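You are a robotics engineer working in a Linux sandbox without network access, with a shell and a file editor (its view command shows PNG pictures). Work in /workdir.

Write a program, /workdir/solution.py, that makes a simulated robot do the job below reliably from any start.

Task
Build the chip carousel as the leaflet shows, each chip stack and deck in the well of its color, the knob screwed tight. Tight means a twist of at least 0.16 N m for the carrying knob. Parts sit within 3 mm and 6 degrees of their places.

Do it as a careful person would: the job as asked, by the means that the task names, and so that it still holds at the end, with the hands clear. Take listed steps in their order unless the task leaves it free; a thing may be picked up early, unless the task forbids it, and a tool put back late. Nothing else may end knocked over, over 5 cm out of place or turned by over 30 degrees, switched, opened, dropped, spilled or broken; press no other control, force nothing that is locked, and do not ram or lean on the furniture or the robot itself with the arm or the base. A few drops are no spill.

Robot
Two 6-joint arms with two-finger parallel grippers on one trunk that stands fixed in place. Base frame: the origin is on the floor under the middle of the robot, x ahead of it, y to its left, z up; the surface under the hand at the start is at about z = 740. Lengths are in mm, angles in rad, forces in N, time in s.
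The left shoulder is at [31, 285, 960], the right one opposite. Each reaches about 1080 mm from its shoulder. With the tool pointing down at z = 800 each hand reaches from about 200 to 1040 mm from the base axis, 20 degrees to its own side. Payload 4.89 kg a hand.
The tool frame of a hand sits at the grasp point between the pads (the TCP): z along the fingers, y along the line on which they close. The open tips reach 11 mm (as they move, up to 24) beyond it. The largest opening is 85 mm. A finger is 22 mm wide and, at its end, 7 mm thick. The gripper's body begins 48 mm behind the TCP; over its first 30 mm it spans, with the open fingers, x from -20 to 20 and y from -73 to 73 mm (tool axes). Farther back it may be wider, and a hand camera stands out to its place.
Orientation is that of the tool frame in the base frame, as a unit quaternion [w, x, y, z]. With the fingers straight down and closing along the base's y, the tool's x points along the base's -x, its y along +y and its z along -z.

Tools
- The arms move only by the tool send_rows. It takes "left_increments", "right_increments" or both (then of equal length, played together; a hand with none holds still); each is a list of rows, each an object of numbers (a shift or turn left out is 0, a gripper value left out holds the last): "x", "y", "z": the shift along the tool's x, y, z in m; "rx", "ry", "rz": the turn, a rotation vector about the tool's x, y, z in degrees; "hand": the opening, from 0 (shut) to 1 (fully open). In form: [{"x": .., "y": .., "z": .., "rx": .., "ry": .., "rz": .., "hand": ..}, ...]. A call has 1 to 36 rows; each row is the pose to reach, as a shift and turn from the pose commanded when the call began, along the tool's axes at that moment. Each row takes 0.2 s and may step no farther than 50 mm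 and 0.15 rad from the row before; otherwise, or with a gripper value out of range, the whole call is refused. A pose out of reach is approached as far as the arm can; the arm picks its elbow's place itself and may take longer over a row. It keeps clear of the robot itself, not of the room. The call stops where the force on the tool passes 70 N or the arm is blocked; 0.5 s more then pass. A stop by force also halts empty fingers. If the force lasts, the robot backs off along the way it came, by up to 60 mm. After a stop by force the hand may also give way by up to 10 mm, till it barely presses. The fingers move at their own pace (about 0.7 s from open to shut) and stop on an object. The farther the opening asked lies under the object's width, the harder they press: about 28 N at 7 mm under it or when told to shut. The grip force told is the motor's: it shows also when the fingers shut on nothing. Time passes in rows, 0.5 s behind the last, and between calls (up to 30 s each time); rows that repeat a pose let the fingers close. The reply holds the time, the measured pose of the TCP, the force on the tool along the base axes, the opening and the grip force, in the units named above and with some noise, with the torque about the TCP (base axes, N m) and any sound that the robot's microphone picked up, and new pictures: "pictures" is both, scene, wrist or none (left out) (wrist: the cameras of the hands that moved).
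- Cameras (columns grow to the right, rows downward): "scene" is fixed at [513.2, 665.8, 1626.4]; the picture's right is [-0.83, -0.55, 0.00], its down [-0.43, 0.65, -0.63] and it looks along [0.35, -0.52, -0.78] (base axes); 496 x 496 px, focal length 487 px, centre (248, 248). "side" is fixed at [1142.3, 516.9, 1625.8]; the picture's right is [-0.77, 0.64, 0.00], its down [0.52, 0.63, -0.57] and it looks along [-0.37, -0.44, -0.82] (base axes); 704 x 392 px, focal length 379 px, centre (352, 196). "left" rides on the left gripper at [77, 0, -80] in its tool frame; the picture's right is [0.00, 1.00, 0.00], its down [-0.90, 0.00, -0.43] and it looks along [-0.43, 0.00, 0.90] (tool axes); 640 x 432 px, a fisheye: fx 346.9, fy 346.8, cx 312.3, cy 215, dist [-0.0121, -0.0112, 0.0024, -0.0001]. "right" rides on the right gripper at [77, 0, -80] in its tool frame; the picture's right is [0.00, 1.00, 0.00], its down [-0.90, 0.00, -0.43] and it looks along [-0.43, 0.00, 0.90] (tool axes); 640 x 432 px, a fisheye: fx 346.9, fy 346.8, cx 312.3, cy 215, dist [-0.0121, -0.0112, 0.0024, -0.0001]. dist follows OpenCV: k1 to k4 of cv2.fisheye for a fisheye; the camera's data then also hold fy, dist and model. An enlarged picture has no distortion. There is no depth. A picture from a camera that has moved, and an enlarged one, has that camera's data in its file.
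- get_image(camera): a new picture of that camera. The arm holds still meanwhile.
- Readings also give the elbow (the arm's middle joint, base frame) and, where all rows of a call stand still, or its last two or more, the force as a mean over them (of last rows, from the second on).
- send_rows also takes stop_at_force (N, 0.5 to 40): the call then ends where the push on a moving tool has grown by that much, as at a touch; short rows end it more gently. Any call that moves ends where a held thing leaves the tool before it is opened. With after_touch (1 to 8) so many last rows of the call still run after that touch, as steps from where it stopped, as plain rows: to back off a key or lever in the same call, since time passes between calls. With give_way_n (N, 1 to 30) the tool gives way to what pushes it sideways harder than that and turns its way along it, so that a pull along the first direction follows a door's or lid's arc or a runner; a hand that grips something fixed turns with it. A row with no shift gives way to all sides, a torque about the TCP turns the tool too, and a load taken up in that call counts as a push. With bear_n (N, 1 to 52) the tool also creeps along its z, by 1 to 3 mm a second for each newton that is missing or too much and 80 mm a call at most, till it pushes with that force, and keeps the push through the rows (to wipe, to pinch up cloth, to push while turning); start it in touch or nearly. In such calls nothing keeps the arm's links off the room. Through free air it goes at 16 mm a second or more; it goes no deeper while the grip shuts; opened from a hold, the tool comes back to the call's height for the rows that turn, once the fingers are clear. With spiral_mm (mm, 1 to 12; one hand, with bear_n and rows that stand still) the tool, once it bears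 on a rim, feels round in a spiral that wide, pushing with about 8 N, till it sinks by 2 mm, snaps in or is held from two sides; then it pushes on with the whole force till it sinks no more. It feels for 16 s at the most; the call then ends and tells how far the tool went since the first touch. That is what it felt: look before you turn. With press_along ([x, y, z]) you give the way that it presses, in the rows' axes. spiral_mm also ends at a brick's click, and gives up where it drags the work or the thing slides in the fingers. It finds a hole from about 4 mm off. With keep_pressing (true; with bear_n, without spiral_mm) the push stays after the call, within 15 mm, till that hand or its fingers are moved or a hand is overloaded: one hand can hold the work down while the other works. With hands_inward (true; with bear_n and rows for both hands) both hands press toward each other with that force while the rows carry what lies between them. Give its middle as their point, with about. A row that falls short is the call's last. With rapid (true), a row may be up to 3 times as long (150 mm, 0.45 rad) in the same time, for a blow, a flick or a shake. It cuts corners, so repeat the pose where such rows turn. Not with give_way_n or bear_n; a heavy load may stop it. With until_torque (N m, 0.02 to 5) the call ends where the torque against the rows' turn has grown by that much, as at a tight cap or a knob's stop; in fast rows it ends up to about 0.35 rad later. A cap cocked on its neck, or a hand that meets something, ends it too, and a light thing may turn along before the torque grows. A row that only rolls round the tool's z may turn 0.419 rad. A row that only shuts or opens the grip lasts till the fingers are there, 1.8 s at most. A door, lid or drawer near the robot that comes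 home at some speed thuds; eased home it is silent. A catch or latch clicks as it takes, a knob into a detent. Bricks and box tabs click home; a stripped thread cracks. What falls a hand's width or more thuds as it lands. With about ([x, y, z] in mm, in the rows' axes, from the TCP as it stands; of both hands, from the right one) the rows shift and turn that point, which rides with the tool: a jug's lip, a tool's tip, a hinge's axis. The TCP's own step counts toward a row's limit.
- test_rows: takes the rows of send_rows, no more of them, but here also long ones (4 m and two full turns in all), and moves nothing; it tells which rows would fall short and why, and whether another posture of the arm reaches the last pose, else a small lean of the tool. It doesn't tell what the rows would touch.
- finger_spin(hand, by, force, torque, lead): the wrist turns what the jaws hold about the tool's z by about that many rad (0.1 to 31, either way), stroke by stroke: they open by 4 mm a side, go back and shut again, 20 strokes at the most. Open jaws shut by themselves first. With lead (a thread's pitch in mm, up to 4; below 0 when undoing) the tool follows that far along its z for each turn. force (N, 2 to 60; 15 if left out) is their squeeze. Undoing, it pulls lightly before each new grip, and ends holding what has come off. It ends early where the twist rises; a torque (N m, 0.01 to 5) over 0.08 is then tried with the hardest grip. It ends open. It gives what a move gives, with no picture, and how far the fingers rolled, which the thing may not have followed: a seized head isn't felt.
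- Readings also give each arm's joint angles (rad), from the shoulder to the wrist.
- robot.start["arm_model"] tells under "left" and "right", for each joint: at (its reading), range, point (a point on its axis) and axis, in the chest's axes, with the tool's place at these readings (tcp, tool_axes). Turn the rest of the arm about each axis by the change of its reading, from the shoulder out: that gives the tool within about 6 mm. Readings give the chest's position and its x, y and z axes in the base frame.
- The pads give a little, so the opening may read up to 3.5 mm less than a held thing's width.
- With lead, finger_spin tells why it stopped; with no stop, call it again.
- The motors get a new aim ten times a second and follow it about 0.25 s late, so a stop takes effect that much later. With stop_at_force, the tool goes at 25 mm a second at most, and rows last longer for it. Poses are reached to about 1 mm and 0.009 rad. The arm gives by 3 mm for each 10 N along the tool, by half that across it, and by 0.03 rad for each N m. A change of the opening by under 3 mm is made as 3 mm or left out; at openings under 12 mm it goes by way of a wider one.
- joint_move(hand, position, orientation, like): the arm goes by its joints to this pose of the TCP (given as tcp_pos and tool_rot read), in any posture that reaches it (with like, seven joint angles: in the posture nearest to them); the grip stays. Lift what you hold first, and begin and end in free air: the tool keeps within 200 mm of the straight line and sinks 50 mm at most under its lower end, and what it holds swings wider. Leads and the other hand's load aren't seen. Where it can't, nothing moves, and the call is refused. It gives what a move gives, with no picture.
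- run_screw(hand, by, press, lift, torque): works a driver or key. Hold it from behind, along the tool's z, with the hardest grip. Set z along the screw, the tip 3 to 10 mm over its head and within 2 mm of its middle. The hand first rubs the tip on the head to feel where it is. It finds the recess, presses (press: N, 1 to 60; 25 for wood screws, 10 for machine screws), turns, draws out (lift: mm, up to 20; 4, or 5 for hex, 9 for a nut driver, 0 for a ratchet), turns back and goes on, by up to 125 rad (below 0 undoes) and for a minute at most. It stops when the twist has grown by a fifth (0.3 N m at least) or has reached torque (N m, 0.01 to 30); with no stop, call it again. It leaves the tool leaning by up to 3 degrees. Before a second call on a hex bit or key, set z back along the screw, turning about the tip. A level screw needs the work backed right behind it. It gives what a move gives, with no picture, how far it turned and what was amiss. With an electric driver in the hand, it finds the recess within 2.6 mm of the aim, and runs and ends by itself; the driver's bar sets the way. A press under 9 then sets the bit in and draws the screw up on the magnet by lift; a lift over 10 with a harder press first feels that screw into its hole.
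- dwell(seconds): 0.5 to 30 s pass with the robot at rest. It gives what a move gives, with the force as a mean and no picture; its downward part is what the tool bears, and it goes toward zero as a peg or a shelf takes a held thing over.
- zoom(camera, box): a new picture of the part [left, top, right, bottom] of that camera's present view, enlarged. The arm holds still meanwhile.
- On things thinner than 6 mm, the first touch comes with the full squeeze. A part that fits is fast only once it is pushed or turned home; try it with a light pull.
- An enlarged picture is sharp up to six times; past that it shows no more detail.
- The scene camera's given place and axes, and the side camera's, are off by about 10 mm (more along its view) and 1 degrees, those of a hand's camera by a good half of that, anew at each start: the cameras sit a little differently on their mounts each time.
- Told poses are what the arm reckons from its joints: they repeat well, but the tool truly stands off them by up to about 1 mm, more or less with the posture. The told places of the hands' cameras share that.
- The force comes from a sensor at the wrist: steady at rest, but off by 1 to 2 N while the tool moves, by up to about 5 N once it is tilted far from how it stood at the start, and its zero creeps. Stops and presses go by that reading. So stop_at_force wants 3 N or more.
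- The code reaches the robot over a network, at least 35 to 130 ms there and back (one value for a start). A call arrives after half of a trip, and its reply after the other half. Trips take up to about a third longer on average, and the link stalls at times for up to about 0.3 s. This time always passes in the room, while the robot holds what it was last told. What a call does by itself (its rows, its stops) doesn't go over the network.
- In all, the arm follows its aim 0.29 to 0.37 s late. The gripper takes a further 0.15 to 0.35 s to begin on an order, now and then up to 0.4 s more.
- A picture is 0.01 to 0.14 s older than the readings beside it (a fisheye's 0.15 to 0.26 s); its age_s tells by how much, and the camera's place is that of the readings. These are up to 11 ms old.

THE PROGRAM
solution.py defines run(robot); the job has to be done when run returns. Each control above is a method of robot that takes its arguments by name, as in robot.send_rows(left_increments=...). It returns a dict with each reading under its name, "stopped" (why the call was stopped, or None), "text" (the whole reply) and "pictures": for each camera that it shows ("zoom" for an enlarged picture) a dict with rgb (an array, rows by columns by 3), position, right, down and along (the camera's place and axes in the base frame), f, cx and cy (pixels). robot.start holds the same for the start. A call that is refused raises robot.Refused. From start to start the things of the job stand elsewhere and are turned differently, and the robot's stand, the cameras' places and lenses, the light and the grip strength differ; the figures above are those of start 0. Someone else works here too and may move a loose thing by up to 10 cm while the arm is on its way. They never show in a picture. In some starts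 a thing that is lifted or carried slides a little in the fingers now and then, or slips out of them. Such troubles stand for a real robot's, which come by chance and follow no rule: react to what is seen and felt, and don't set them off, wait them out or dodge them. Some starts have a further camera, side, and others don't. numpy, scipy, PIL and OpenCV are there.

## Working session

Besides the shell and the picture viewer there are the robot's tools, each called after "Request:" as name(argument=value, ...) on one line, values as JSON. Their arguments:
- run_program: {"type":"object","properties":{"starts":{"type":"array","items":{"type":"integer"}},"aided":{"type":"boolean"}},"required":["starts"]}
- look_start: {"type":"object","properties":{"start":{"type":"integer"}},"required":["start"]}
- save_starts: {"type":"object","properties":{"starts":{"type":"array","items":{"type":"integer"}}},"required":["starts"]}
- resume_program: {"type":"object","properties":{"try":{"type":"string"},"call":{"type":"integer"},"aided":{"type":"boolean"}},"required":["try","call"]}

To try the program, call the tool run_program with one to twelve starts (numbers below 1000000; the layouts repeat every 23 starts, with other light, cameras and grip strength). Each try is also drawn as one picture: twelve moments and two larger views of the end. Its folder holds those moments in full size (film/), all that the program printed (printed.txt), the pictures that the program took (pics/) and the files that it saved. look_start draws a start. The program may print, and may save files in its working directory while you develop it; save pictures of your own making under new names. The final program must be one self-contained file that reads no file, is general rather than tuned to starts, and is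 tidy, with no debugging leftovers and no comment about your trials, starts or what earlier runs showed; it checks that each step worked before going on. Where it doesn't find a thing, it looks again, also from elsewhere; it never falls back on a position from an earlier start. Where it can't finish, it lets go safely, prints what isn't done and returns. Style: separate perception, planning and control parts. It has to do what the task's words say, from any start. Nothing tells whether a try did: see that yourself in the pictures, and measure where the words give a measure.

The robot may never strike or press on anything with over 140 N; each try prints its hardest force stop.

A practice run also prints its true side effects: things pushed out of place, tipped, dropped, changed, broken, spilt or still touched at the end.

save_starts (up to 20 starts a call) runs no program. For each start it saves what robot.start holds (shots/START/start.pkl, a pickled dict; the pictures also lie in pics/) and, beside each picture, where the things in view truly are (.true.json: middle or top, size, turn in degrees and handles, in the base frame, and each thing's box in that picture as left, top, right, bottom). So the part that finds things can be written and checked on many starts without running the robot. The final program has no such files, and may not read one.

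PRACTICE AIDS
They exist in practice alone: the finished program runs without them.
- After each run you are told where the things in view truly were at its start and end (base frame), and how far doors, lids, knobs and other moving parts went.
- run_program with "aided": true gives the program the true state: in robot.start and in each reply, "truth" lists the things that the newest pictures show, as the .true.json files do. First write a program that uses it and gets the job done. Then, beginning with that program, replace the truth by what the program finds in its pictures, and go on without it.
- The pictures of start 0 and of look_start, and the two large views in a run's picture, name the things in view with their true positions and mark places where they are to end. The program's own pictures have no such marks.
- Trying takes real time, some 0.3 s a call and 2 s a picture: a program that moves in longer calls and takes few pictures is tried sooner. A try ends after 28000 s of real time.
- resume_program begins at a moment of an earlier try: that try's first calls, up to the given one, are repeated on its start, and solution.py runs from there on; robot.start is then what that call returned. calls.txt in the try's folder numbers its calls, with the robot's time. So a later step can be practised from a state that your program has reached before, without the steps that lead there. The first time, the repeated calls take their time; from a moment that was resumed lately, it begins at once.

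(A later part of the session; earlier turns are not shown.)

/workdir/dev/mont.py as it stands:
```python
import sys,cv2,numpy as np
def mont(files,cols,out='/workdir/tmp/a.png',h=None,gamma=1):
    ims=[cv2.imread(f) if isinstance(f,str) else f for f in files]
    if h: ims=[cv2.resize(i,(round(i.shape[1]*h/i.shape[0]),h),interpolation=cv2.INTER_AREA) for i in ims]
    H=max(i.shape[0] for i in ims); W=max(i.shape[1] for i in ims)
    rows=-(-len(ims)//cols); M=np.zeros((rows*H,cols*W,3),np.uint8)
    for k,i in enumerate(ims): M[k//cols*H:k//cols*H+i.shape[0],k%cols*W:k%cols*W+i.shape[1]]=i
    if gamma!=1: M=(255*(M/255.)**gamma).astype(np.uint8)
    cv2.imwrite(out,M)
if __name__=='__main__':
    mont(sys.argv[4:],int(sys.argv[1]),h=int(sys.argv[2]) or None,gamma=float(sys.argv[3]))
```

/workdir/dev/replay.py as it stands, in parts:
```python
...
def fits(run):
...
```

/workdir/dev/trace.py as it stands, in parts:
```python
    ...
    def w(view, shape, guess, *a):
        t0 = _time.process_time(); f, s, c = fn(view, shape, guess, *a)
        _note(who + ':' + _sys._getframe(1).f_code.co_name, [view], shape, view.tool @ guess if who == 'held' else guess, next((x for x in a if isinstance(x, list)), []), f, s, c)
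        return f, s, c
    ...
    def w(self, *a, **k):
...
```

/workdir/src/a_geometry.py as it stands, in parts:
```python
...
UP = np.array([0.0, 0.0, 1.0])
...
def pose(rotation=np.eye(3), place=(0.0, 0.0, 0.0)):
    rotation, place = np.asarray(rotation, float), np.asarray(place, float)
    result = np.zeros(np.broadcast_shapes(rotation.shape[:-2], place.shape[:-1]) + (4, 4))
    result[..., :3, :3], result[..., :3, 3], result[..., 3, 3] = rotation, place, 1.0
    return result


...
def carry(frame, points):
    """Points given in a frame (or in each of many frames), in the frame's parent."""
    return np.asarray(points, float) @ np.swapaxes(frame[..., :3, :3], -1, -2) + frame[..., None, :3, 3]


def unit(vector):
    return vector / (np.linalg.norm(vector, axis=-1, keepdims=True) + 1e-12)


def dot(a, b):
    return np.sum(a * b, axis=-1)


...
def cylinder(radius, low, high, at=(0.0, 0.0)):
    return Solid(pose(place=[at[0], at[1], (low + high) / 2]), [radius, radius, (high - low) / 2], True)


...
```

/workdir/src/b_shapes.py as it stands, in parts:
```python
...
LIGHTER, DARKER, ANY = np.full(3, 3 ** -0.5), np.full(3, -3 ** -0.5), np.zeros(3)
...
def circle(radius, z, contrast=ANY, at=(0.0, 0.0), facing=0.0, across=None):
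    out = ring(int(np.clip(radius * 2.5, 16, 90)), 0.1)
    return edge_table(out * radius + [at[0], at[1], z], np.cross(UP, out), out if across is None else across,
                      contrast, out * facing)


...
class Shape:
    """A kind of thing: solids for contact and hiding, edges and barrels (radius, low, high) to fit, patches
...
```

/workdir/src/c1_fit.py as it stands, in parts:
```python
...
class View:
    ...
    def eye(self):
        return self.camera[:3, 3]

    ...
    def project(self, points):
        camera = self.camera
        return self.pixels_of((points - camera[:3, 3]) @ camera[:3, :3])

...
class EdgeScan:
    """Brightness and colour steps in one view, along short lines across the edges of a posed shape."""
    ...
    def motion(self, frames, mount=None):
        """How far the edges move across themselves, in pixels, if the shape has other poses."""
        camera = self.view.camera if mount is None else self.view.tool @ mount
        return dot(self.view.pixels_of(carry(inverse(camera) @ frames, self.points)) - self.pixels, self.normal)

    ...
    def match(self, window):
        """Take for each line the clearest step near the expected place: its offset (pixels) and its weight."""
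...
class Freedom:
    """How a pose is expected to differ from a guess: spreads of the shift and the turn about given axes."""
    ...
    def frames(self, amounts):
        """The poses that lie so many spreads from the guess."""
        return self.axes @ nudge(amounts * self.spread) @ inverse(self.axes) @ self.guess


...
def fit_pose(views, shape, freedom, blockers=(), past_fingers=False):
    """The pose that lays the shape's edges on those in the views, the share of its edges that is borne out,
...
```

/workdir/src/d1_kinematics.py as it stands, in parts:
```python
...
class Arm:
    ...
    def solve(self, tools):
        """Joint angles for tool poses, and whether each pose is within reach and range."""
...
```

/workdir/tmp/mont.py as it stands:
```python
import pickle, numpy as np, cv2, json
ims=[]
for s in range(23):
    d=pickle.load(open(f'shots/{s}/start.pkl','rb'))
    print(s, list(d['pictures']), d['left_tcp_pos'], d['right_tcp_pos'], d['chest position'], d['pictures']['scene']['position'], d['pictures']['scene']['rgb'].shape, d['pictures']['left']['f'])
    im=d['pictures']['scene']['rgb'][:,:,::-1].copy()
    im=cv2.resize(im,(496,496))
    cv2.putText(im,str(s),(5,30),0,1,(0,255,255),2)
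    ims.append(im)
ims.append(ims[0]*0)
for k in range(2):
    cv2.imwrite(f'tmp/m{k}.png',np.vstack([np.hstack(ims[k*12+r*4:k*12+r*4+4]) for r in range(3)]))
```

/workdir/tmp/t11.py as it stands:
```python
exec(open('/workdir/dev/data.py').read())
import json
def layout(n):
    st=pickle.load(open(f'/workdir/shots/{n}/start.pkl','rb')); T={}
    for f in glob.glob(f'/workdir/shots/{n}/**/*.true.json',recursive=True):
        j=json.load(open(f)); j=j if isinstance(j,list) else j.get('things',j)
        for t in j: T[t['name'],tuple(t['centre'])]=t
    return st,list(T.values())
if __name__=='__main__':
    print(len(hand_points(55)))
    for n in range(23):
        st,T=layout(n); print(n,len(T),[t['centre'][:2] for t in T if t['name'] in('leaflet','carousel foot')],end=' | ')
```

```bash
cd /workdir; ls runs/011_start25 | head -8; ls runs/011_start25/film; ls shots | head -30; cat shots/0/pics/*scene*.true.json 2>/dev/null | head -c 2500
```

```text
calls.txt
film
film.png
fit001.jpg
fit002.jpg
fit003.jpg
fit004.jpg
fit005.jpg
00_0s.png
01_67s.png
02_150s.png
03_245s.png
04_387s.png
05_601s.png
06_923s.png
07_1144s.png
08_1416s.png
09_1746s.png
10_2147s.png
11_2544s.png
0
1
10
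11
12
13
14
15
16
17
18
19
2
20
21
22
3
4
5
6
7
8
9
{"time_s": 0.0, "things": [{"name": "carousel foot", "centre": [805.0, 100.0, 818.0], "size": [180.0, 180.0, 156.0], "yaw": -90.0, "tilt": 0, "foot_top_z": [740.0, 896.0], "box": [238, 238, 319, 319]}, {"name": "ball race", "centre": [591.0, 155.0, 745.0], "size": [52.0, 52.0, 10.0], "yaw": 1.0, "tilt": 0, "foot_top_z": [740.0, 750.0], "box": [342, 336, 370, 362]}, {"name": "chip stack", "centre": [602.0, -98.0, 760.0], "size": [39.0, 39.0, 83.0], "yaw": 26.0, "tilt": 90, "foot_top_z": [740.0, 779.0], "box": [396, 260, 402, 280]}, {"name": "chip stack", "centre": [633.0, 2.0, 760.0], "size": [39.0, 39.0, 83.0], "yaw": 173.0, "tilt": 90, "foot_top_z": [740.0, 779.0], "box": [351, 265, 378, 303]}, {"name": "chip stack", "centre": [726.0, -221.0, 760.0], "size": [39.0, 39.0, 83.0], "yaw": -70.0, "tilt": 90, "foot_top_z": [740.0, 779.0], "box": [354, 195, 378, 213]}, {"name": "chip stack", "centre": [668.0, 127.0, 760.0], "size": [39.0, 39.0, 83.0], "yaw": -154.0, "tilt": 90, "foot_top_z": [740.0, 779.0], "box": [318, 295, 339, 340]}, {"name": "chip stack", "centre": [749.0, -97.0, 760.0], "size": [39.0, 39.0, 83.0], "yaw": 146.0, "tilt": 90, "foot_top_z": [740.0, 779.0], "box": [322, 221, 361, 246]}, {"name": "chip stack", "centre": [930.0, -158.0, 760.0], "size": [39.0, 39.0, 83.0], "yaw": -159.0, "tilt": 90, "foot_top_z": [740.0, 779.0], "box": [274, 174, 304, 201]}, {"name": "card deck", "centre": [912.0, -56.0, 785.0], "size": [59.0, 19.0, 91.0], "yaw": 61.0, "tilt": 0, "foot_top_z": [740.0, 831.0], "box": [262, 190, 288, 228]}, {"name": "card deck", "centre": [932.0, -282.0, 785.0], "size": [59.0, 19.0, 91.0], "yaw": -145.0, "tilt": 0, "foot_top_z": [740.0, 831.0], "box": [300, 139, 325, 171]}, {"name": "chip drum", "centre":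 [709.0, 412.0, 790.0], "size": [195.0, 194.0, 100.0], "yaw": 149.0, "tilt": 0, "foot_top_z": [740.0, 840.0], "box": [179, 370, 290, 483]}, {"name": "deck cover", "centre": [936.0, 280.0, 748.0], "size": [116.0, 116.0, 16.0], "yaw": -77.0, "tilt": 0, "foot_top_z": [740.0, 756.0], "box": [154, 290, 210, 340]}, {"name": "carrying knob", "centre": [954.0, 123.0, 753.0], "size": [32.0, 32.0, 26.0], "yaw": -128.0, "tilt": 0, "foot_top_z": [740.0, 766.0], "box": [210, 251, 225, 268]}]}
```

```bash
cd /workdir; sed -n 248,335p runs/011_start0/trace.txt | cut -c1-200; python3 dev/mont.py 4 420 1 runs/011_start0/fit049.jpg runs/011_start0/fit061.jpg runs/011_start25/fit082.jpg runs/011_start26/fit048.jpg runs/011_start30/fit018.jpg runs/011_start0/fit038.jpg runs/011_start25/fit070.jpg runs/011_start25/fit008.jpg
```

```text
INSTALL red stack
INSPECT red stack
  224 t469.0 l send_r n9  at[645.1 -12.2 914.7] w54.8 F[-0.6  0.6  0. ] T[-8. -5. -3.] 
  FIT#50 rest:inspect STACK s0.79 c224 at[632.2   2.  760.2] d[0.3 0.6 0.9] r[ 0.   0.  -0.2] ERR[-0.8  0.   0.2] tilt90/90.0
  226 t471.7 l send_r n8  at[ 597.    72.4 1054.5] w54.8 F[-0.2  0.2 -0.5] T[-4. -2. -1.] 
  FIT#51 rest:inspect STACK s0.87 c265 at[631.5   1.7 760.4] d[-0.7 -0.3  0.2] r[ 0.   0.  -0.3] ERR[-1.5 -0.3  0.4] tilt90/90.0
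NEXT_TRANSFER red stack   
   -> left final=False cost2.5 w39 g(0, 0, 0) tilt40/50 to[635.4 -25.  781.5] 0.8s
PICK left red stack left
  228 t478.4 l send_r n24  at[631.9   9.1 835.4] w54.8 F[0.2 0.9 0.4] T[ 0. -4.  0.] 
  GLANCE blue_stack 0.78 157 304 fake 0.20
  GLANCE yellow_stack 0.76 212 238 fake 0.36
  FIT#52 rest:measure STACK s0.78 c184 at[631.8   1.5 760.3] d[ 0.4 -0.2 -0. ] r[-0.  -0.   0.2] ERR[-1.2 -0.5  0.3] tilt90/90.0
  231 t480.2 l send_r n3  at[633.5   8.5 835.4] w54.8 F[-0.2  0.9  0. ] T[-5. -8.  3.] 
  232 t484.6 l send_r n18 {'stop_at_force': 4.0} at[633.1   9.2 771.4] w54.8 F[0.3 0.  0.9] T[13. -4. -3.] 
  FIT#53 rest:measure STACK s0.77 c142 at[632.    1.5 760. ] d[ 0.1  0.  -0.4] r[ 0.  0. -0.] ERR[-1.  -0.5 -0. ] tilt90/90.0
  234 t486.3 l send_r n4 {'stop_at_force': 4.0} at[633.    9.1 769.6] w54.8 F[-0.3  0.6  0.9] T[  7. -10.   4.] 
  235 t487.9 l send_r n1  at[632.9   9.1 769.7] w39.2 F[-0.7  0.9  1.1] T[20. -9.  5.] 
  236 t488.9 l send_r n1  at[633.    9.1 769.7] w39.2 F[-0.4  0.   0.9] T[ -1. -14.   9.] 
  237 t491.2 l send_r n8  at[633.3   9.2 835. ] w39.2 F[-1.   0.2 -3. ] T[ -1. -17.   6.] 
SET_DOWN left 
  238 t497.2 l send_r n26  at[626.9 -20.3 823.9] w39.2 F[-1.1  0.8 -0.6] T[-1.  5. 10.] 
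  GLANCE blue_stack 0.50 261 323 fake 0.36
  FIT#54 held:measure_hold STACK s0.79 c137 at[635.1 -24.9 816.1] d[-0.1  0.3 -0. ] r[ 0.2 -0.2 -0.2] ERR[-0.9  1.1 -0.9] tilt0/0.3
  241 t498.9 l send_r n3  at[627.3 -20.5 814.7] w39.2 F[-0.8  0.6  0.1] T[ 4. 16. 11.] 
  242 t501.1 l send_r n7 {'stop_at_force': 4.0} at[627.6 -20.5 797. ] w39.2 F[-0.5  1.   0.2] T[ 2. 19.  6.] 
  243 t504.7 l send_r n17 {'stop_at_force': 4.0} at[627.4 -20.7 788.9] w39.2 F[-0.5  0.5  2.3] T[1. 1. 9.] stopped in row 15 (left hand): TOUCH
  244 t506.1 l send_r n1  at[627.4 -20.8 788.9] w54.8 F[-1.   0.7  2. ] T[ 0.  8. 11.] 
  245 t508.9 l send_r n10  at[627.5 -20.6 877.9] w54.8 F[-1.3  0.8  1.5] T[-3.  1. 10.] 
NEXT_TRANSFER red stack   
   -> left final=True cost0.0 w39 g(0, 0, 26) tilt0/0 to[730.8  99.8 815.3] 0.6s
PICK left red stack left
  246 t512.6 l send_r n12  at[635.3 -24.3 877.9] w54.8 F[0.5 0.9 0.8] T[-14.   8.   0.] 
  GLANCE green_stack 0.72 260 249 fake 0.20
  GLANCE yellow_stack 0.66 217 286 fake 0.31
  FIT#55 rest:measure STACK s0.83 c246 at[635.4 -25.2 783. ] d[-0.2 -0.1  1.5] r[0. 0. 0.] ERR[-0.6  0.8  2. ] tilt0/0.0
  249 t514.5 l send_r n3  at[635.3 -25.4 879.8] w54.8 F[ 0.3  1.1 -0.2] T[-16.   5.  -1.] 
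  250 t518.9 l send_r n18 {'stop_at_force': 4.0} at[635.4 -25.5 819.5] w54.8 F[0.2 0.2 0.1] T[-3.  3.  0.] 
  FIT#56 rest:measure STACK s0.81 c244 at[635.5 -25.2 782.5] d[ 0.1  0.1 -0.5] r[0. 0. 0.] ERR[-0.5  0.8  1.5] tilt0/0.0
  252 t520.7 l send_r n4 {'stop_at_force': 4.0} at[634.6 -24.5 817.6] w54.8 F[0.3 0.6 0.3] T[-9.  5.  0.] 
  253 t522.2 l send_r n1  at[634.7 -24.5 817.7] w39.2 F[0.4 0.7 0.9] T[-7. 10.  0.] 
  254 t523.2 l send_r n1  at[634.6 -24.5 817.7] w39.2 F[0.7 0.6 0.3] T[-9.  7.  1.] 
  255 t525.6 l send_r n8  at[635.5 -24.6 879.1] w39.2 F[ 0.2  0.6 -2.7] T[-9.  4. -1.] 
SET_IN left 
  256 t528.0 l send_r n8  at[729.3 100.1 997.4] w39.2 F[ 0.2  0.6 -2.2] T[-10.   3.  -3.] 
  FIT#57 rest:measure ASM s0.65 c582 at[804.5  99.7 817.8] d[-0.2 -0.4 -0. ] r[ 0.   0.  -0.2] ERR[-0.5 -0.3 -0.2] tilt0/0.0
  FIT#58 held:measure_hold STACK s0.88 c230 at[729.9 100.2 962.6] d[-0.4  0.4  0.4] r[-0.1 -0.3  0. ] ERR[-1.1  1.2  1.6] tilt0/0.4
  259 t530.0 l send_r n3  at[730.7  99.6 997.6] w39.2 F[-0.1  0.1 -1.8] T[-3. -2. -1.] 
  260 t535.8 l send_r n24 {'stop_at_force': 4.0} at[730.2  98.7 889.8] w39.2 F[ 0.2  0.4 -2.1] T[-6.  3.  0.] 
  FIT#59 rest:measure ASM s0.66 c346 at[804.6  99.8 817.6] d[ 0.   0.1 -0.2] r[0. 0. 0.] ERR[-0.4 -0.2 -0.4] tilt0/0.0
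  FIT#60 held:measure_hold STACK s0.86 c229 at[730.6  99.1 855.1] d[-0.1  0.   0.1] r[-0. -0. -0.] ERR[-1.4  1.1  1.1] tilt0/0.1
  263 t537.8 l send_r n3  at[731.   99.3 886.2] w39.2 F[ 0.4  0.6 -1.9] T[-10.   6.   1.] 
  264 t542.4 l send_r n19 {'stop_at_force': 4.0} at[730.6  99.3 870.6] w39.2 F[ 0.2  0.4 -2.3] T[-6.  3.  1.] 
  265 t544.3 l send_r n6 {'stop_at_force': 4.0} at[730.3  99.6 855.3] w39.2 F[ 0.1  0.3 -2. ] T[-5.  3.  1.] 
  266 t547.0 l send_r n14 {'stop_at_force': 4.0} at[730.3  99.8 851.5] w39.2 F[ 0.9  0.8 -0.8] T[-14.   8.   1.] stopped in row 10 (left hand): TOUCH
  267 t548.4 l send_r n1  at[730.3  99.9 851.5] w54.8 F[0.9 0.7 0.7] T[-11.  13.   0.] 
  268 t552.1 l send_r n15  at[729.7  99.8 998.4] w54.8 F[ 0.5  1.1 -1.3] T[-16.   7.  -2.] 
  FIT#61 seat:is_seated STACK s0.92 c182 at[729.4 100.8 819.3] d[-1.2  0.8  4.2] r[-0.1 -0.9  0. ] ERR[-1.6  0.8  4.3] tilt1/0.9
!! set_in it doesn't sit in its place
BACK_OFF
  270 t554.8 l send_r n9  at[ 730.1   99.6 1048.3] w54.8 F[ 0.4  0.6 -1.2] T[-10.   5.  -1.] 
FIND red stack
  271 t557.1 l send_r n6  at[753.8  91.3 915.8] w54.8 F[ 0.4  0.5 -0.1] T[-7.  7. -2.] 
  IDENTIFY red stack 1 None
  FIT#62 find STACK s0.00 c0 at[0.3 0.  0. ] d[0. 0. 0.] r[0. 0. 0.] ERR[-667.7 -127.  -760. ] tilt90/0.0
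  273 t560.1 l send_r n9  at[ 596.6  147.3 1027.8] w54.8 F[-0.1  0.5  0.8] T[-8.  2.  3.] 
  IDENTIFY red stack 2 None
  FIT#63 find STACK s0.00 c0 at[0.3 0.  0. ] d[0. 0. 0.] r[0. 0. 0.] ERR[-667.7 -127.  -760. ] tilt90/0.0
  275 t564.2 l send_r n15  at[ 755.9  242.1 1027.2] w54.8 F[-0.4  0.6  0.4] T[-6. -9.  1.] 
  IDENTIFY red stack 3 None
  FIT#64 find STACK s0.00 c0 at[0.3 0.  0. ] d[0. 0. 0.] r[0. 0. 0.] ERR[-667.7 -127.  -760. ] tilt90/0.0
  277 t569.4 l send_r n21  at[ 560.1   79.1 1071. ] w54.8 F[0.9 0.7 0.2] T[-10.  14.  -2.] 
  279 t572.4 l send_r n10  at[ 789.5   80.8 1069.9] w54.8 F[-0.7  1.1  0.4] T[-20.  -7.  -2.] 
  281 t575.4 l send_r n11  at[ 789.5  379.4 1068.9] w54.8 F[-0.5  0.2  0.4] T[-7. -6.  1.] 
  283 t578.1 l send_r n9  at[ 559.6  380.3 1068.6] w54.8 F[ 0.3  0.1 -0.6] T[-1.  6.  0.] 
  285 t580.5 l send_r n8  at[ 450.4  499.4 1079.8] w54.8 F[-0.1  0.1  0.8] T[-1. -2.  0.] 
  286 t584.9 r send_r n18  at[ 558.7  -69.6 1069.9] w74.4 F[ 0.1 -0.1 -0.5] T[2. 1. 1.] 
  288 t587.6 r send_r n9  at[ 790.3  -70.7 1069.6] w74.4 F[ 0.2  0.3 -0.5] T[-3.  2.  1.] 
  290 t590.4 r send_r n10  at[ 790.2 -319.8 1070.6] w74.4 F[ 0.4  0.6 -0.5] T[-3.  5.  0.] 
  292 t593.1 r send_r n9  at[ 559.6 -319.7 1068.8] w74.4 F[ 0.   0.1 -0.4] T[0. 1. 1.] 
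  IDENTIFY red stack 8 None
  FIT#65 find STACK s0.00 c0 at[0.3 0.  0. ] d[0. 0. 0.] r[0. 0. 0.] ERR[-667.7 -127.  -760. ] tilt90/0.0
  294 t598.4 r send_r n15  at[ 558.9   70.1 1070.7] w74.4 F[-0.1  0.1 -0.6] T[ 2. -1.  1.] 
!! find the right arm has no clear way
BACK_OFF
  296 t601.1 r send_r n9  at[ 559.1   70.1 1121. ] w74.4 F[ 0.1  0.  -0.6] T[ 1.  2. -1.] 
FIND red stack
  297 t604.2 r send_r n10  at[716.6 104.7 915.5] w74.4 F[ 0.2 -0.4 -0.5] T[6. 5. 2.] 
```

View /workdir/tmp/a.png

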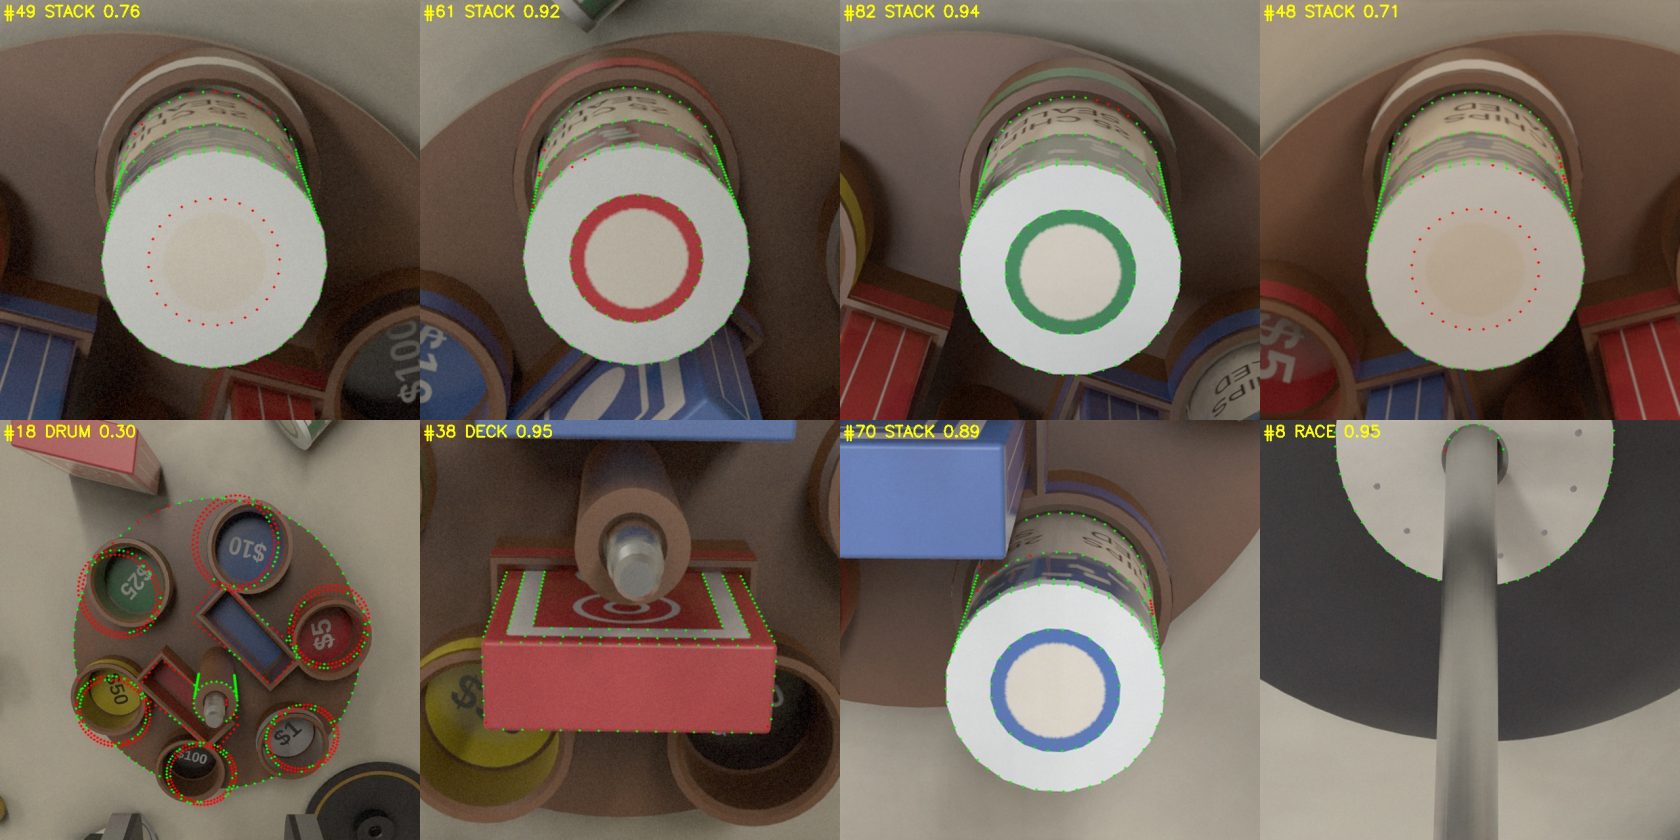

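```bash
cd /workdir; cat tmp/t12.py; sed -i 's/; d\[.free.\]=Freedom(d\[.guess.\],d\[.axes.\],d\[.spread.\])//' dev/replay.py; sed -n 64,104p runs/011_start30/trace.txt | cut -c1-220; sed -n 131,160p runs/011_start26/trace.txt | cut -c1-220
```

```text
__name__='x'; exec(open('/workdir/tmp/t11.py').read())
LF={int(r[-2:])%23:[t for t in pickle.load(open(r+'/log.pkl','rb'))['truth'] if t['name']=='leaflet'] for r in RUNS}
rng=np.random.default_rng(0)
for n in map(int,sys.argv[1:]):
    st,T=layout(n); t0=time.time(); arms=[Arm(h,st) for h in('left','right')]
    cols=['white','red','blue','green','yellow','black']; dc=['red','blue']; P=[]
    for t in T:
        if t['name']=='leaflet': continue
        sh=SH[t['name']]; p=Part(t['name'].split()[1][:4],sh,cols.pop() if sh is STACK else dc.pop() if sh is DECK else None); p.frame=tframe(t)
        if sh is STACK and rng.random()<.5: p.frame=p.frame@pose(OVERTURNED)
        P.append(p)
    foot=[p for p in P if p.shape is FOOT][0]; P.remove(foot)
    lt=[t for t in T if t['name']=='leaflet'] or LF.get(n) or [dict(yaw=-90,centre=[max(foot.frame[0,3]+335,max(p.frame[0,3] for p in P if abs(p.frame[1,3]-foot.frame[1,3])<250)+135),foot.frame[1,3]])]
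    leaf=Part('l',LEAFLET); leaf.frame=leafframe(lt[0])
    outline=cv2.convexHull(np.float32([p.frame[:2,3] for p in P+[foot]]))[:,0]
    pl=Planner(arms,outline); members=[(FOOT,pose())]; car=foot; out=[]; worst=0
    for p in sorted(P,key=lambda p:[RACE,DRUM,DECK,STACK,COVER,KNOB].index(p.shape)):
        s=p.name+':'
        for k in range(4):
            solids=[x for q in P+[car,leaf] if q is not p for x in q.solids]; t1=time.time()
            tr=pl.next_transfer(p,p.frame,car.frame,solids); worst=max(worst,time.time()-t1)
            if tr is None: s+='FAIL'+str(p.frame[:2,3]); break
            arm=arms[tr.side=='right']; hold=inverse(tr.pick)@tr.start; place=tr.end@inverse(hold)
            rt=Reach(arm,solids,tr.grip.width,carry(hold,p.shape.skin[::3])).route(shifted(tr.pick,tr.pick_rise*UP),shifted(place,tr.end_rise*UP))
            s+=f'{tr.side[0].upper()}{np.degrees(tilt_of(tr.pick)):.0f}/{np.degrees(tilt_of(place)):.0f}'+('' if rt is not None else 'NOROUTE')+('>' if not tr.is_final else '')
            p.frame=tr.end
            if tr.is_final: break
        P.remove(p)
        if p.shape is DRUM and tr: car.frame=shifted(p.frame,-28*UP)
        members.append((p.shape,seat_of(p).frame)); car.shape=Assembly(members); out.append(s)
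    print(n,f'{time.time()-t0:.0f}s/{worst:.0f}',' '.join(out),flush=True)
INSPECT drum
  70 t163.7 l send_r n12  at[732.7 357.1 906.8] w67.5 F[ 0.   0.1 -0.3] T[-4.  1.  0.] 
  FIT#9 rest:inspect DRUM s0.83 c887 at[746.  356.8 789.9] d[-1.  -0.2 -0.1] r[ 0.   0.  -0.3] ERR[-0.   1.8 -0.1] tilt0/0.0
NEXT_TRANSFER drum   
   -> left final=True cost0.6 w22 g(0, 0, 85) tilt0/0 to[806.9  51.  767.9] 0.1s
PICK left drum left
  72 t165.8 l send_r n1  at[732.8 357.  906.9] w36.3 F[ 0.2  0.2 -0.6] T[-4.  2.  1.] 
  73 t167.1 l send_r n3  at[745.7 357.3 894.4] w36.3 F[-0.1  0.1 -0.3] T[-3.  0. -3.] 
  GLANCE green_stack 0.83 236 304 fake 0.17
  FIT#10 rest:measure DRUM s0.84 c856 at[746.3 357.  789.7] d[ 0.3  0.2 -0.1] r[0. 0. 0.] ERR[ 0.3  2.  -0.3] tilt0/0.0
  76 t169.2 l send_r n3  at[746.8 356.5 895.7] w36.3 F[-0.4  0.6 -0.7] T[-14.  -7.  -2.] 
  77 t173.2 l send_r n17 {'stop_at_force': 4.0} at[746.  356.4 835.7] w36.3 F[-0.1  0.1  0.4] T[-3.  0.  1.] 
  FIT#11 rest:measure DRUM s0.84 c725 at[746.3 356.6 789.8] d[ 0.1 -0.3  0.1] r[ 0.  0. -0.] ERR[ 0.3  1.6 -0.2] tilt0/0.0
  79 t175.0 l send_r n3 {'stop_at_force': 4.0} at[746.5 357.5 833.6] w36.3 F[-0.3  0.5  0.2] T[-12.  -5.  -1.] 
  80 t176.3 l send_r n1  at[746.4 357.4 833.7] w21.6 F[-0.8 -0.6  0.3] T[ 3. -8.  2.] 
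  81 t177.2 l send_r n1  at[746.4 357.4 833.7] w21.6 F[-0.4 -0.2 -0.2] T[-14.  -2.   6.] 
  82 t179.6 l send_r n8  at[745.9 356.9 894.8] w21.1 F[-0.3  0.1 -3.7] T[-4. -3. -3.] 
SET_IN left 
  83 t183.5 l send_r n16  at[ 806.3   51.3 1015. ] w21.1 F[-0.2  1.  -3.1] T[-17.  -2.  -1.] 
  FIT#12 rest:measure ASM s0.00 c0 at[806.9  51.  818. ] d[0.  0.  0.1] r[0. 0. 0.] ERR[1.9 1.  0. ] tilt0/0.0
  85 t187.4 l send_r n13  at[ 694.7  380.5 1014.4] w21.1 F[-0.1 -0.1 -3.4] T[-1. -1.  0.] 
  FIT#13 rest:measure ASM s0.94 c267 at[804.2  51.1 818. ] d[-2.7  0.1  0. ] r[0. 0. 0.] ERR[-0.8  1.1 -0. ] tilt0/0.0
  87 t191.0 l send_r n13  at[ 807.6   51.  1014.9] w21.1 F[-0.2  0.5 -3.2] T[-9. -1. -2.] 
  FIT#14 held:measure_hold DRUM s0.82 c644 at[807.9  51.3 970.9] d[ 0.3  0.3 -0.1] r[-0.2 -0.7 -0.4] ERR[ 0.9  1.3 -0.1] tilt1/0.7
  89 t192.7 l send_r n3  at[ 804.9   50.5 1014.9] w21.1 F[ 0.2  0.  -3.8] T[-3.  5. -4.] 
  90 t194.4 l send_r n5 {'stop_at_force': 4.0} at[ 804.7   50.6 1002.4] w21.1 F[ 0.2  0.2 -3.1] T[-6.  3. -1.] 
  FIT#15 rest:measure ASM s0.00 c0 at[804.2  51.1 818. ] d[0. 0. 0.] r[0. 0. 0.] ERR[-0.8  1.1  0. ] tilt0/0.0
  FIT#16 held:measure_hold DRUM s0.81 c644 at[804.5  51.2 958.4] d[ 0.  0. -0.] r[-0. -0. -0.] ERR[ 0.5  1.2 -0.6] tilt0/0.2
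  93 t196.4 l send_r n3  at[803.8  50.5 998.3] w21.1 F[-0.3  0.1 -2.9] T[-5. -5. -2.] 
  94 t200.9 l send_r n19 {'stop_at_force': 4.0} at[804.9  50.8 981.4] w21.1 F[-0.5  0.  -2.7] T[ -3. -11.   0.] 
  95 t206.0 l send_r n31 {'stop_at_force': 4.0} at[805.3  50.9 902.4] w21.1 F[ 0.4  0.4 -3.8] T[-9.  5. -1.] stopped in row 23 (left hand): TOUCH
  FIT#17 held:measure_hold DRUM s0.83 c652 at[805.2  51.6 858.3] d[ 0.1  0.  -0. ] r[-0.  -0.  -1.2] ERR[1.2 1.6 0.3] tilt0/0.2
  97 t216.0 l send_r n3 {'bear_n': 8, 'spiral_mm': 5, 'press_along': [-0.016454068228335225, -0.0046359637490054, 0.999853875063179]} at[806.9  51.  860.8] w20.5 F[-0.3  0.  -2.8] T[-9.  3. -1.] stopped in row 3 (left ha
    TEXT left joints allow a turn about the tool's z of: [3.142, -2.793] | the left tool went since the first touch: [1.5, 0.6, -0.9] | stopped in row 3 (left hand): it sank and bears again, or is held from two sides; th
  98 t217.3 l send_r n6 {'stop_at_force': 4.0} at[806.9  50.9 860.9] w20.5 F[-0.5  0.4 -2.5] T[-14.  -6.  -1.] stopped in row 4 (left hand): TOUCH
  99 t218.6 l send_r n1  at[806.9  50.8 860.9] w37.2 F[-0.7  0.4 -0.5] T[-10.  -7.   0.] 
  100 t222.3 l send_r n15  at[ 806.7   51.6 1013.8] w37.2 F[-0.1  0.4 -0.8] T[-11.  -1.  -1.] 
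  FIT#18 seat:is_seated DRUM s0.30 c901 at[806.2  51.4 818.1] d[1.9 0.3 0.1] r[ 0.  -0.  -2.4] ERR[0.2 1.4 0.1] tilt0/0.0
!! set_in it doesn't sit in its place
BACK_OFF
  102 t225.0 l send_r n9  at[ 806.6   51.5 1063.9] w37.2 F[-0.6  0.1 -0.1] T[-5. -8. -3.] 
INSTALL red deck
INSPECT red deck
  126 t267.3 l send_r n7  at[771.1  56.  926. ] w74.5 F[0.3 1.1 0.2] T[-17.   5.  -3.] 
  FIT#26 rest:inspect DECK s0.84 c285 at[781.3  46.8 786.1] d[-0.6  0.5  0.5] r[0.  0.  0.3] ERR[-0.7  0.8  1.1] tilt0/0.0
NEXT_TRANSFER red deck   
   -> left final=True cost0.0 w58.6 g(0, 0, 31) tilt0/0 to[712.  221.4 819.5] 0.1s
PICK left red deck left
  128 t270.4 l send_r n9  at[781.6  46.5 886.9] w74.5 F[-0.1  0.5  1.5] T[-7. -1.  0.] 
  GLANCE red_stack 0.62 260 301 fake 0.17
  GLANCE blue_stack 0.68 261 321 fake 0.16
  GLANCE knob 0.72 76 294 fake 0.07
  FIT#27 rest:measure DECK s0.92 c214 at[781.1  46.3 785.6] d[-0.1 -0.5 -0.5] r[ 0.   0.  -0.3] ERR[-0.9  0.3  0.6] tilt0/0.0
  131 t272.4 l send_r n3  at[781.6  46.6 885.7] w74.5 F[-0.1 -0.1  1.5] T[ 1.  0. -1.] 
  132 t276.8 l send_r n18 {'stop_at_force': 4.0} at[780.8  46.5 824.3] w74.5 F[ 0.1 -0.2  1. ] T[ 2.  1. -1.] 
  FIT#28 rest:measure DECK s0.91 c212 at[781.1  46.4 785.1] d[-0.   0.2 -0.5] r[0.  0.  0.1] ERR[-0.9  0.4  0.1] tilt0/0.0
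  134 t278.6 l send_r n4 {'stop_at_force': 4.0} at[780.8  46.1 821. ] w74.5 F[0.4 0.6 1. ] T[-10.   5.   0.] 
  135 t280.2 l send_r n1  at[780.8  46.2 821.1] w58.8 F[0.4 0.8 0.7] T[-9.  2.  0.] 
  136 t281.2 l send_r n1  at[780.8  46.2 821.1] w58.8 F[0.2 0.6 1. ] T[-7.  3. -1.] 
  137 t282.9 l send_r n8  at[780.6  46.3 880.7] w49.3 F[0.1 0.3 0.9] T[-5.  4. -3.] stopped in row 6 (left hand): the held thing left the tool
!! pick it slipped out of the fingers
BACK_OFF
  138 t285.4 l send_r n9  at[780.7  46.2 930.5] w49.3 F[0.1 0.1 0.6] T[ 0.  3. -2.] 
FIND red deck
  139 t287.1 l send_r n4  at[766.3  46.8 916.6] w49.3 F[0.9 1.  1.2] T[-13.  14.  -1.] 
  IDENTIFY red deck 1 (array([780.3,  46.6, 785.3]), array([0., 0., 1.]))
  FIT#29 find DECK s0.00 c0 at[780.3  46.6 785.3] d[0. 0. 0.] r[0. 0. 0.] ERR[-0.7  0.6  0.3] tilt0/0.0
INSPECT red deck
  141 t288.9 l send_r n3  at[766.   46.  925.8] w49.3 F[0.4 0.2 0. ] T[-3.  7. -1.] 
  FIT#30 rest:inspect DECK s0.93 c215 at[780.6  46.7 785.7] d[0.3 0.  0.4] r[ 0.  0. -1.] ERR[-0.4  0.7  0.7] tilt0/0.0
NEXT_TRANSFER red deck   
```

```bash
cd /workdir; cat > tmp/t20.py <<'E'
__name__='x'; exec(open('/workdir/dev/replay.py').read())
from scipy.optimize import minimize
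D=[d for r in ('011_start0','011_start25','011_start26') for d in fits(r).values() if d['name']=='STACK' and d['who'].startswith(('rest','seat')) and d['support']>.6]
print(len(D))
def mk(p):
    return Shape(solids=[cylinder(19.5,-41.5,41.5)],edges=[e for s in(-1,1) for e in (circle(p[0],s*p[1]),circle(p[2],s*p[1],DARKER),circle(p[0],s*p[3],DARKER,facing=1,across=s*UP),circle(p[6],s*p[4],LIGHTER,facing=1,across=s*UP))],barrels=[(p[5],-41,41)],patches=[])
p0=np.array([19.6,41.5,11.5,38.3,18,19.45,19.6])
rows=[];b=[]
def groups(pts):
    r=np.hypot(pts[:,0],pts[:,1]); z=np.abs(pts[:,2]); 
    g=np.where(r<15,2,np.where(np.abs(z-p0[1])<1e-3,0,np.where(np.abs(z-p0[3])<1e-3,3,np.where(np.abs(z-p0[4])<1e-3,4,5))))
    return g
V=[d['view']() for d in D]
for it in range(3):
  H=np.zeros((7,7)); G=np.zeros(7); sh=mk(p0); res={}
  for d,v in zip(D,V):
    f=d['frame'].copy(); seat=d['who'].startswith('seat'); up=abs(f[2,2])>.9
    f[2,3]=815.3 if seat else 781.5 if up else 759.5
    fr=Freedom(f,pose(place=f[:3,3]),[2,2,.15,.02*seat,.02*seat,0 if up else .03])
    f,s,c=fit_pose([v],sh,fr,d['bl']); sc=EdgeScan(v,sh,f,1.5,d['bl']).match(.5); g=groups(sc.points)
    J=(sc.motion(Freedom(f,fr.axes,fr.spread).frames(.01*np.eye(6)))/.01*sc.mm).T
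    P=sc.points; rad=unit(P*[1,1,0]); ax=np.sign(P[:,2:])*UP
    def mv(dp): return dot(v.project(carry(f,P+.1*dp))-sc.pixels,sc.normal)*sc.mm/.1
    a,z=mv(rad),mv(ax)
    K=np.stack([a*((g==0)|(g==3)),z*((g==0)|(g==2)),a*(g==2),z*(g==3),z*(g==4),a*(g==5),a*(g==4)],1)
    e=sc.found*sc.mm; w=sc.weight/(1+(e/.4)**2)**2/.2**2*40/len(e)
    A=np.c_[J,K]; N=A.T*w@A+np.diag([1]*6+[0]*7); r=A.T*w@e
    S=np.linalg.inv(N[:6,:6]); H+=N[6:,6:]-N[6:,:6]@S@N[:6,6:]; G+=r[6:]-N[6:,:6]@S@r[:6]
    res.setdefault('seat' if seat else 'up' if up else 'lie',[]).append(s)
  p0=p0+np.linalg.solve(H+np.eye(7),G); print(p0,np.sqrt(np.diag(np.linalg.inv(H))),{k:np.mean(x).round(3) for k,x in res.items()})
E
python3 tmp/t20.py
```

```text
51
[19.7  41.52 11.68 38.28 17.95 19.54 19.77] [0.02 0.02 0.03 0.02 0.02 0.01 0.02] {'lie': np.float32(0.83), 'up': np.float32(0.736), 'seat': np.float32(0.721)}
[19.77 41.52 11.75 38.28 17.94 19.62 19.86] [0.01 0.02 0.02 0.02 0.02 0.01 0.02] {'lie': np.float32(0.844), 'up': np.float32(0.776), 'seat': np.float32(0.8)}
[19.82 41.52 11.77 38.27 17.94 19.69 19.91] [0.01 0.02 0.02 0.02 0.02 0.01 0.02] {'lie': np.float32(0.859), 'up': np.float32(0.789), 'seat': np.float32(0.837)}
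```

```bash
cd /workdir; sed -i 's/p0=np.array(\[19.6,41.5,11.5,38.3,18,19.45,19.6\])/p0=np.array([19.95,41.5,11.85,38.3,17.95,19.9,20.0])/; s/range(3)/range(4)/' tmp/t20.py; python3 tmp/t20.py
```

```text
51
[19.92 41.51 11.81 38.28 17.94 19.92 19.98] [0.01 0.02 0.02 0.02 0.02 0.01 0.02] {'lie': np.float32(0.875), 'up': np.float32(0.818), 'seat': np.float32(0.848)}
[19.9  41.52 11.8  38.28 17.94 19.92 19.96] [0.01 0.02 0.02 0.02 0.02 0.01 0.02] {'lie': np.float32(0.874), 'up': np.float32(0.817), 'seat': np.float32(0.851)}
[19.89 41.52 11.8  38.28 17.94 19.92 19.96] [0.01 0.02 0.02 0.02 0.02 0.01 0.02] {'lie': np.float32(0.875), 'up': np.float32(0.816), 'seat': np.float32(0.858)}
[19.89 41.52 11.8  38.28 17.94 19.93 19.96] [0.01 0.02 0.02 0.02 0.02 0.01 0.02] {'lie': np.float32(0.875), 'up': np.float32(0.816), 'seat': np.float32(0.852)}
```

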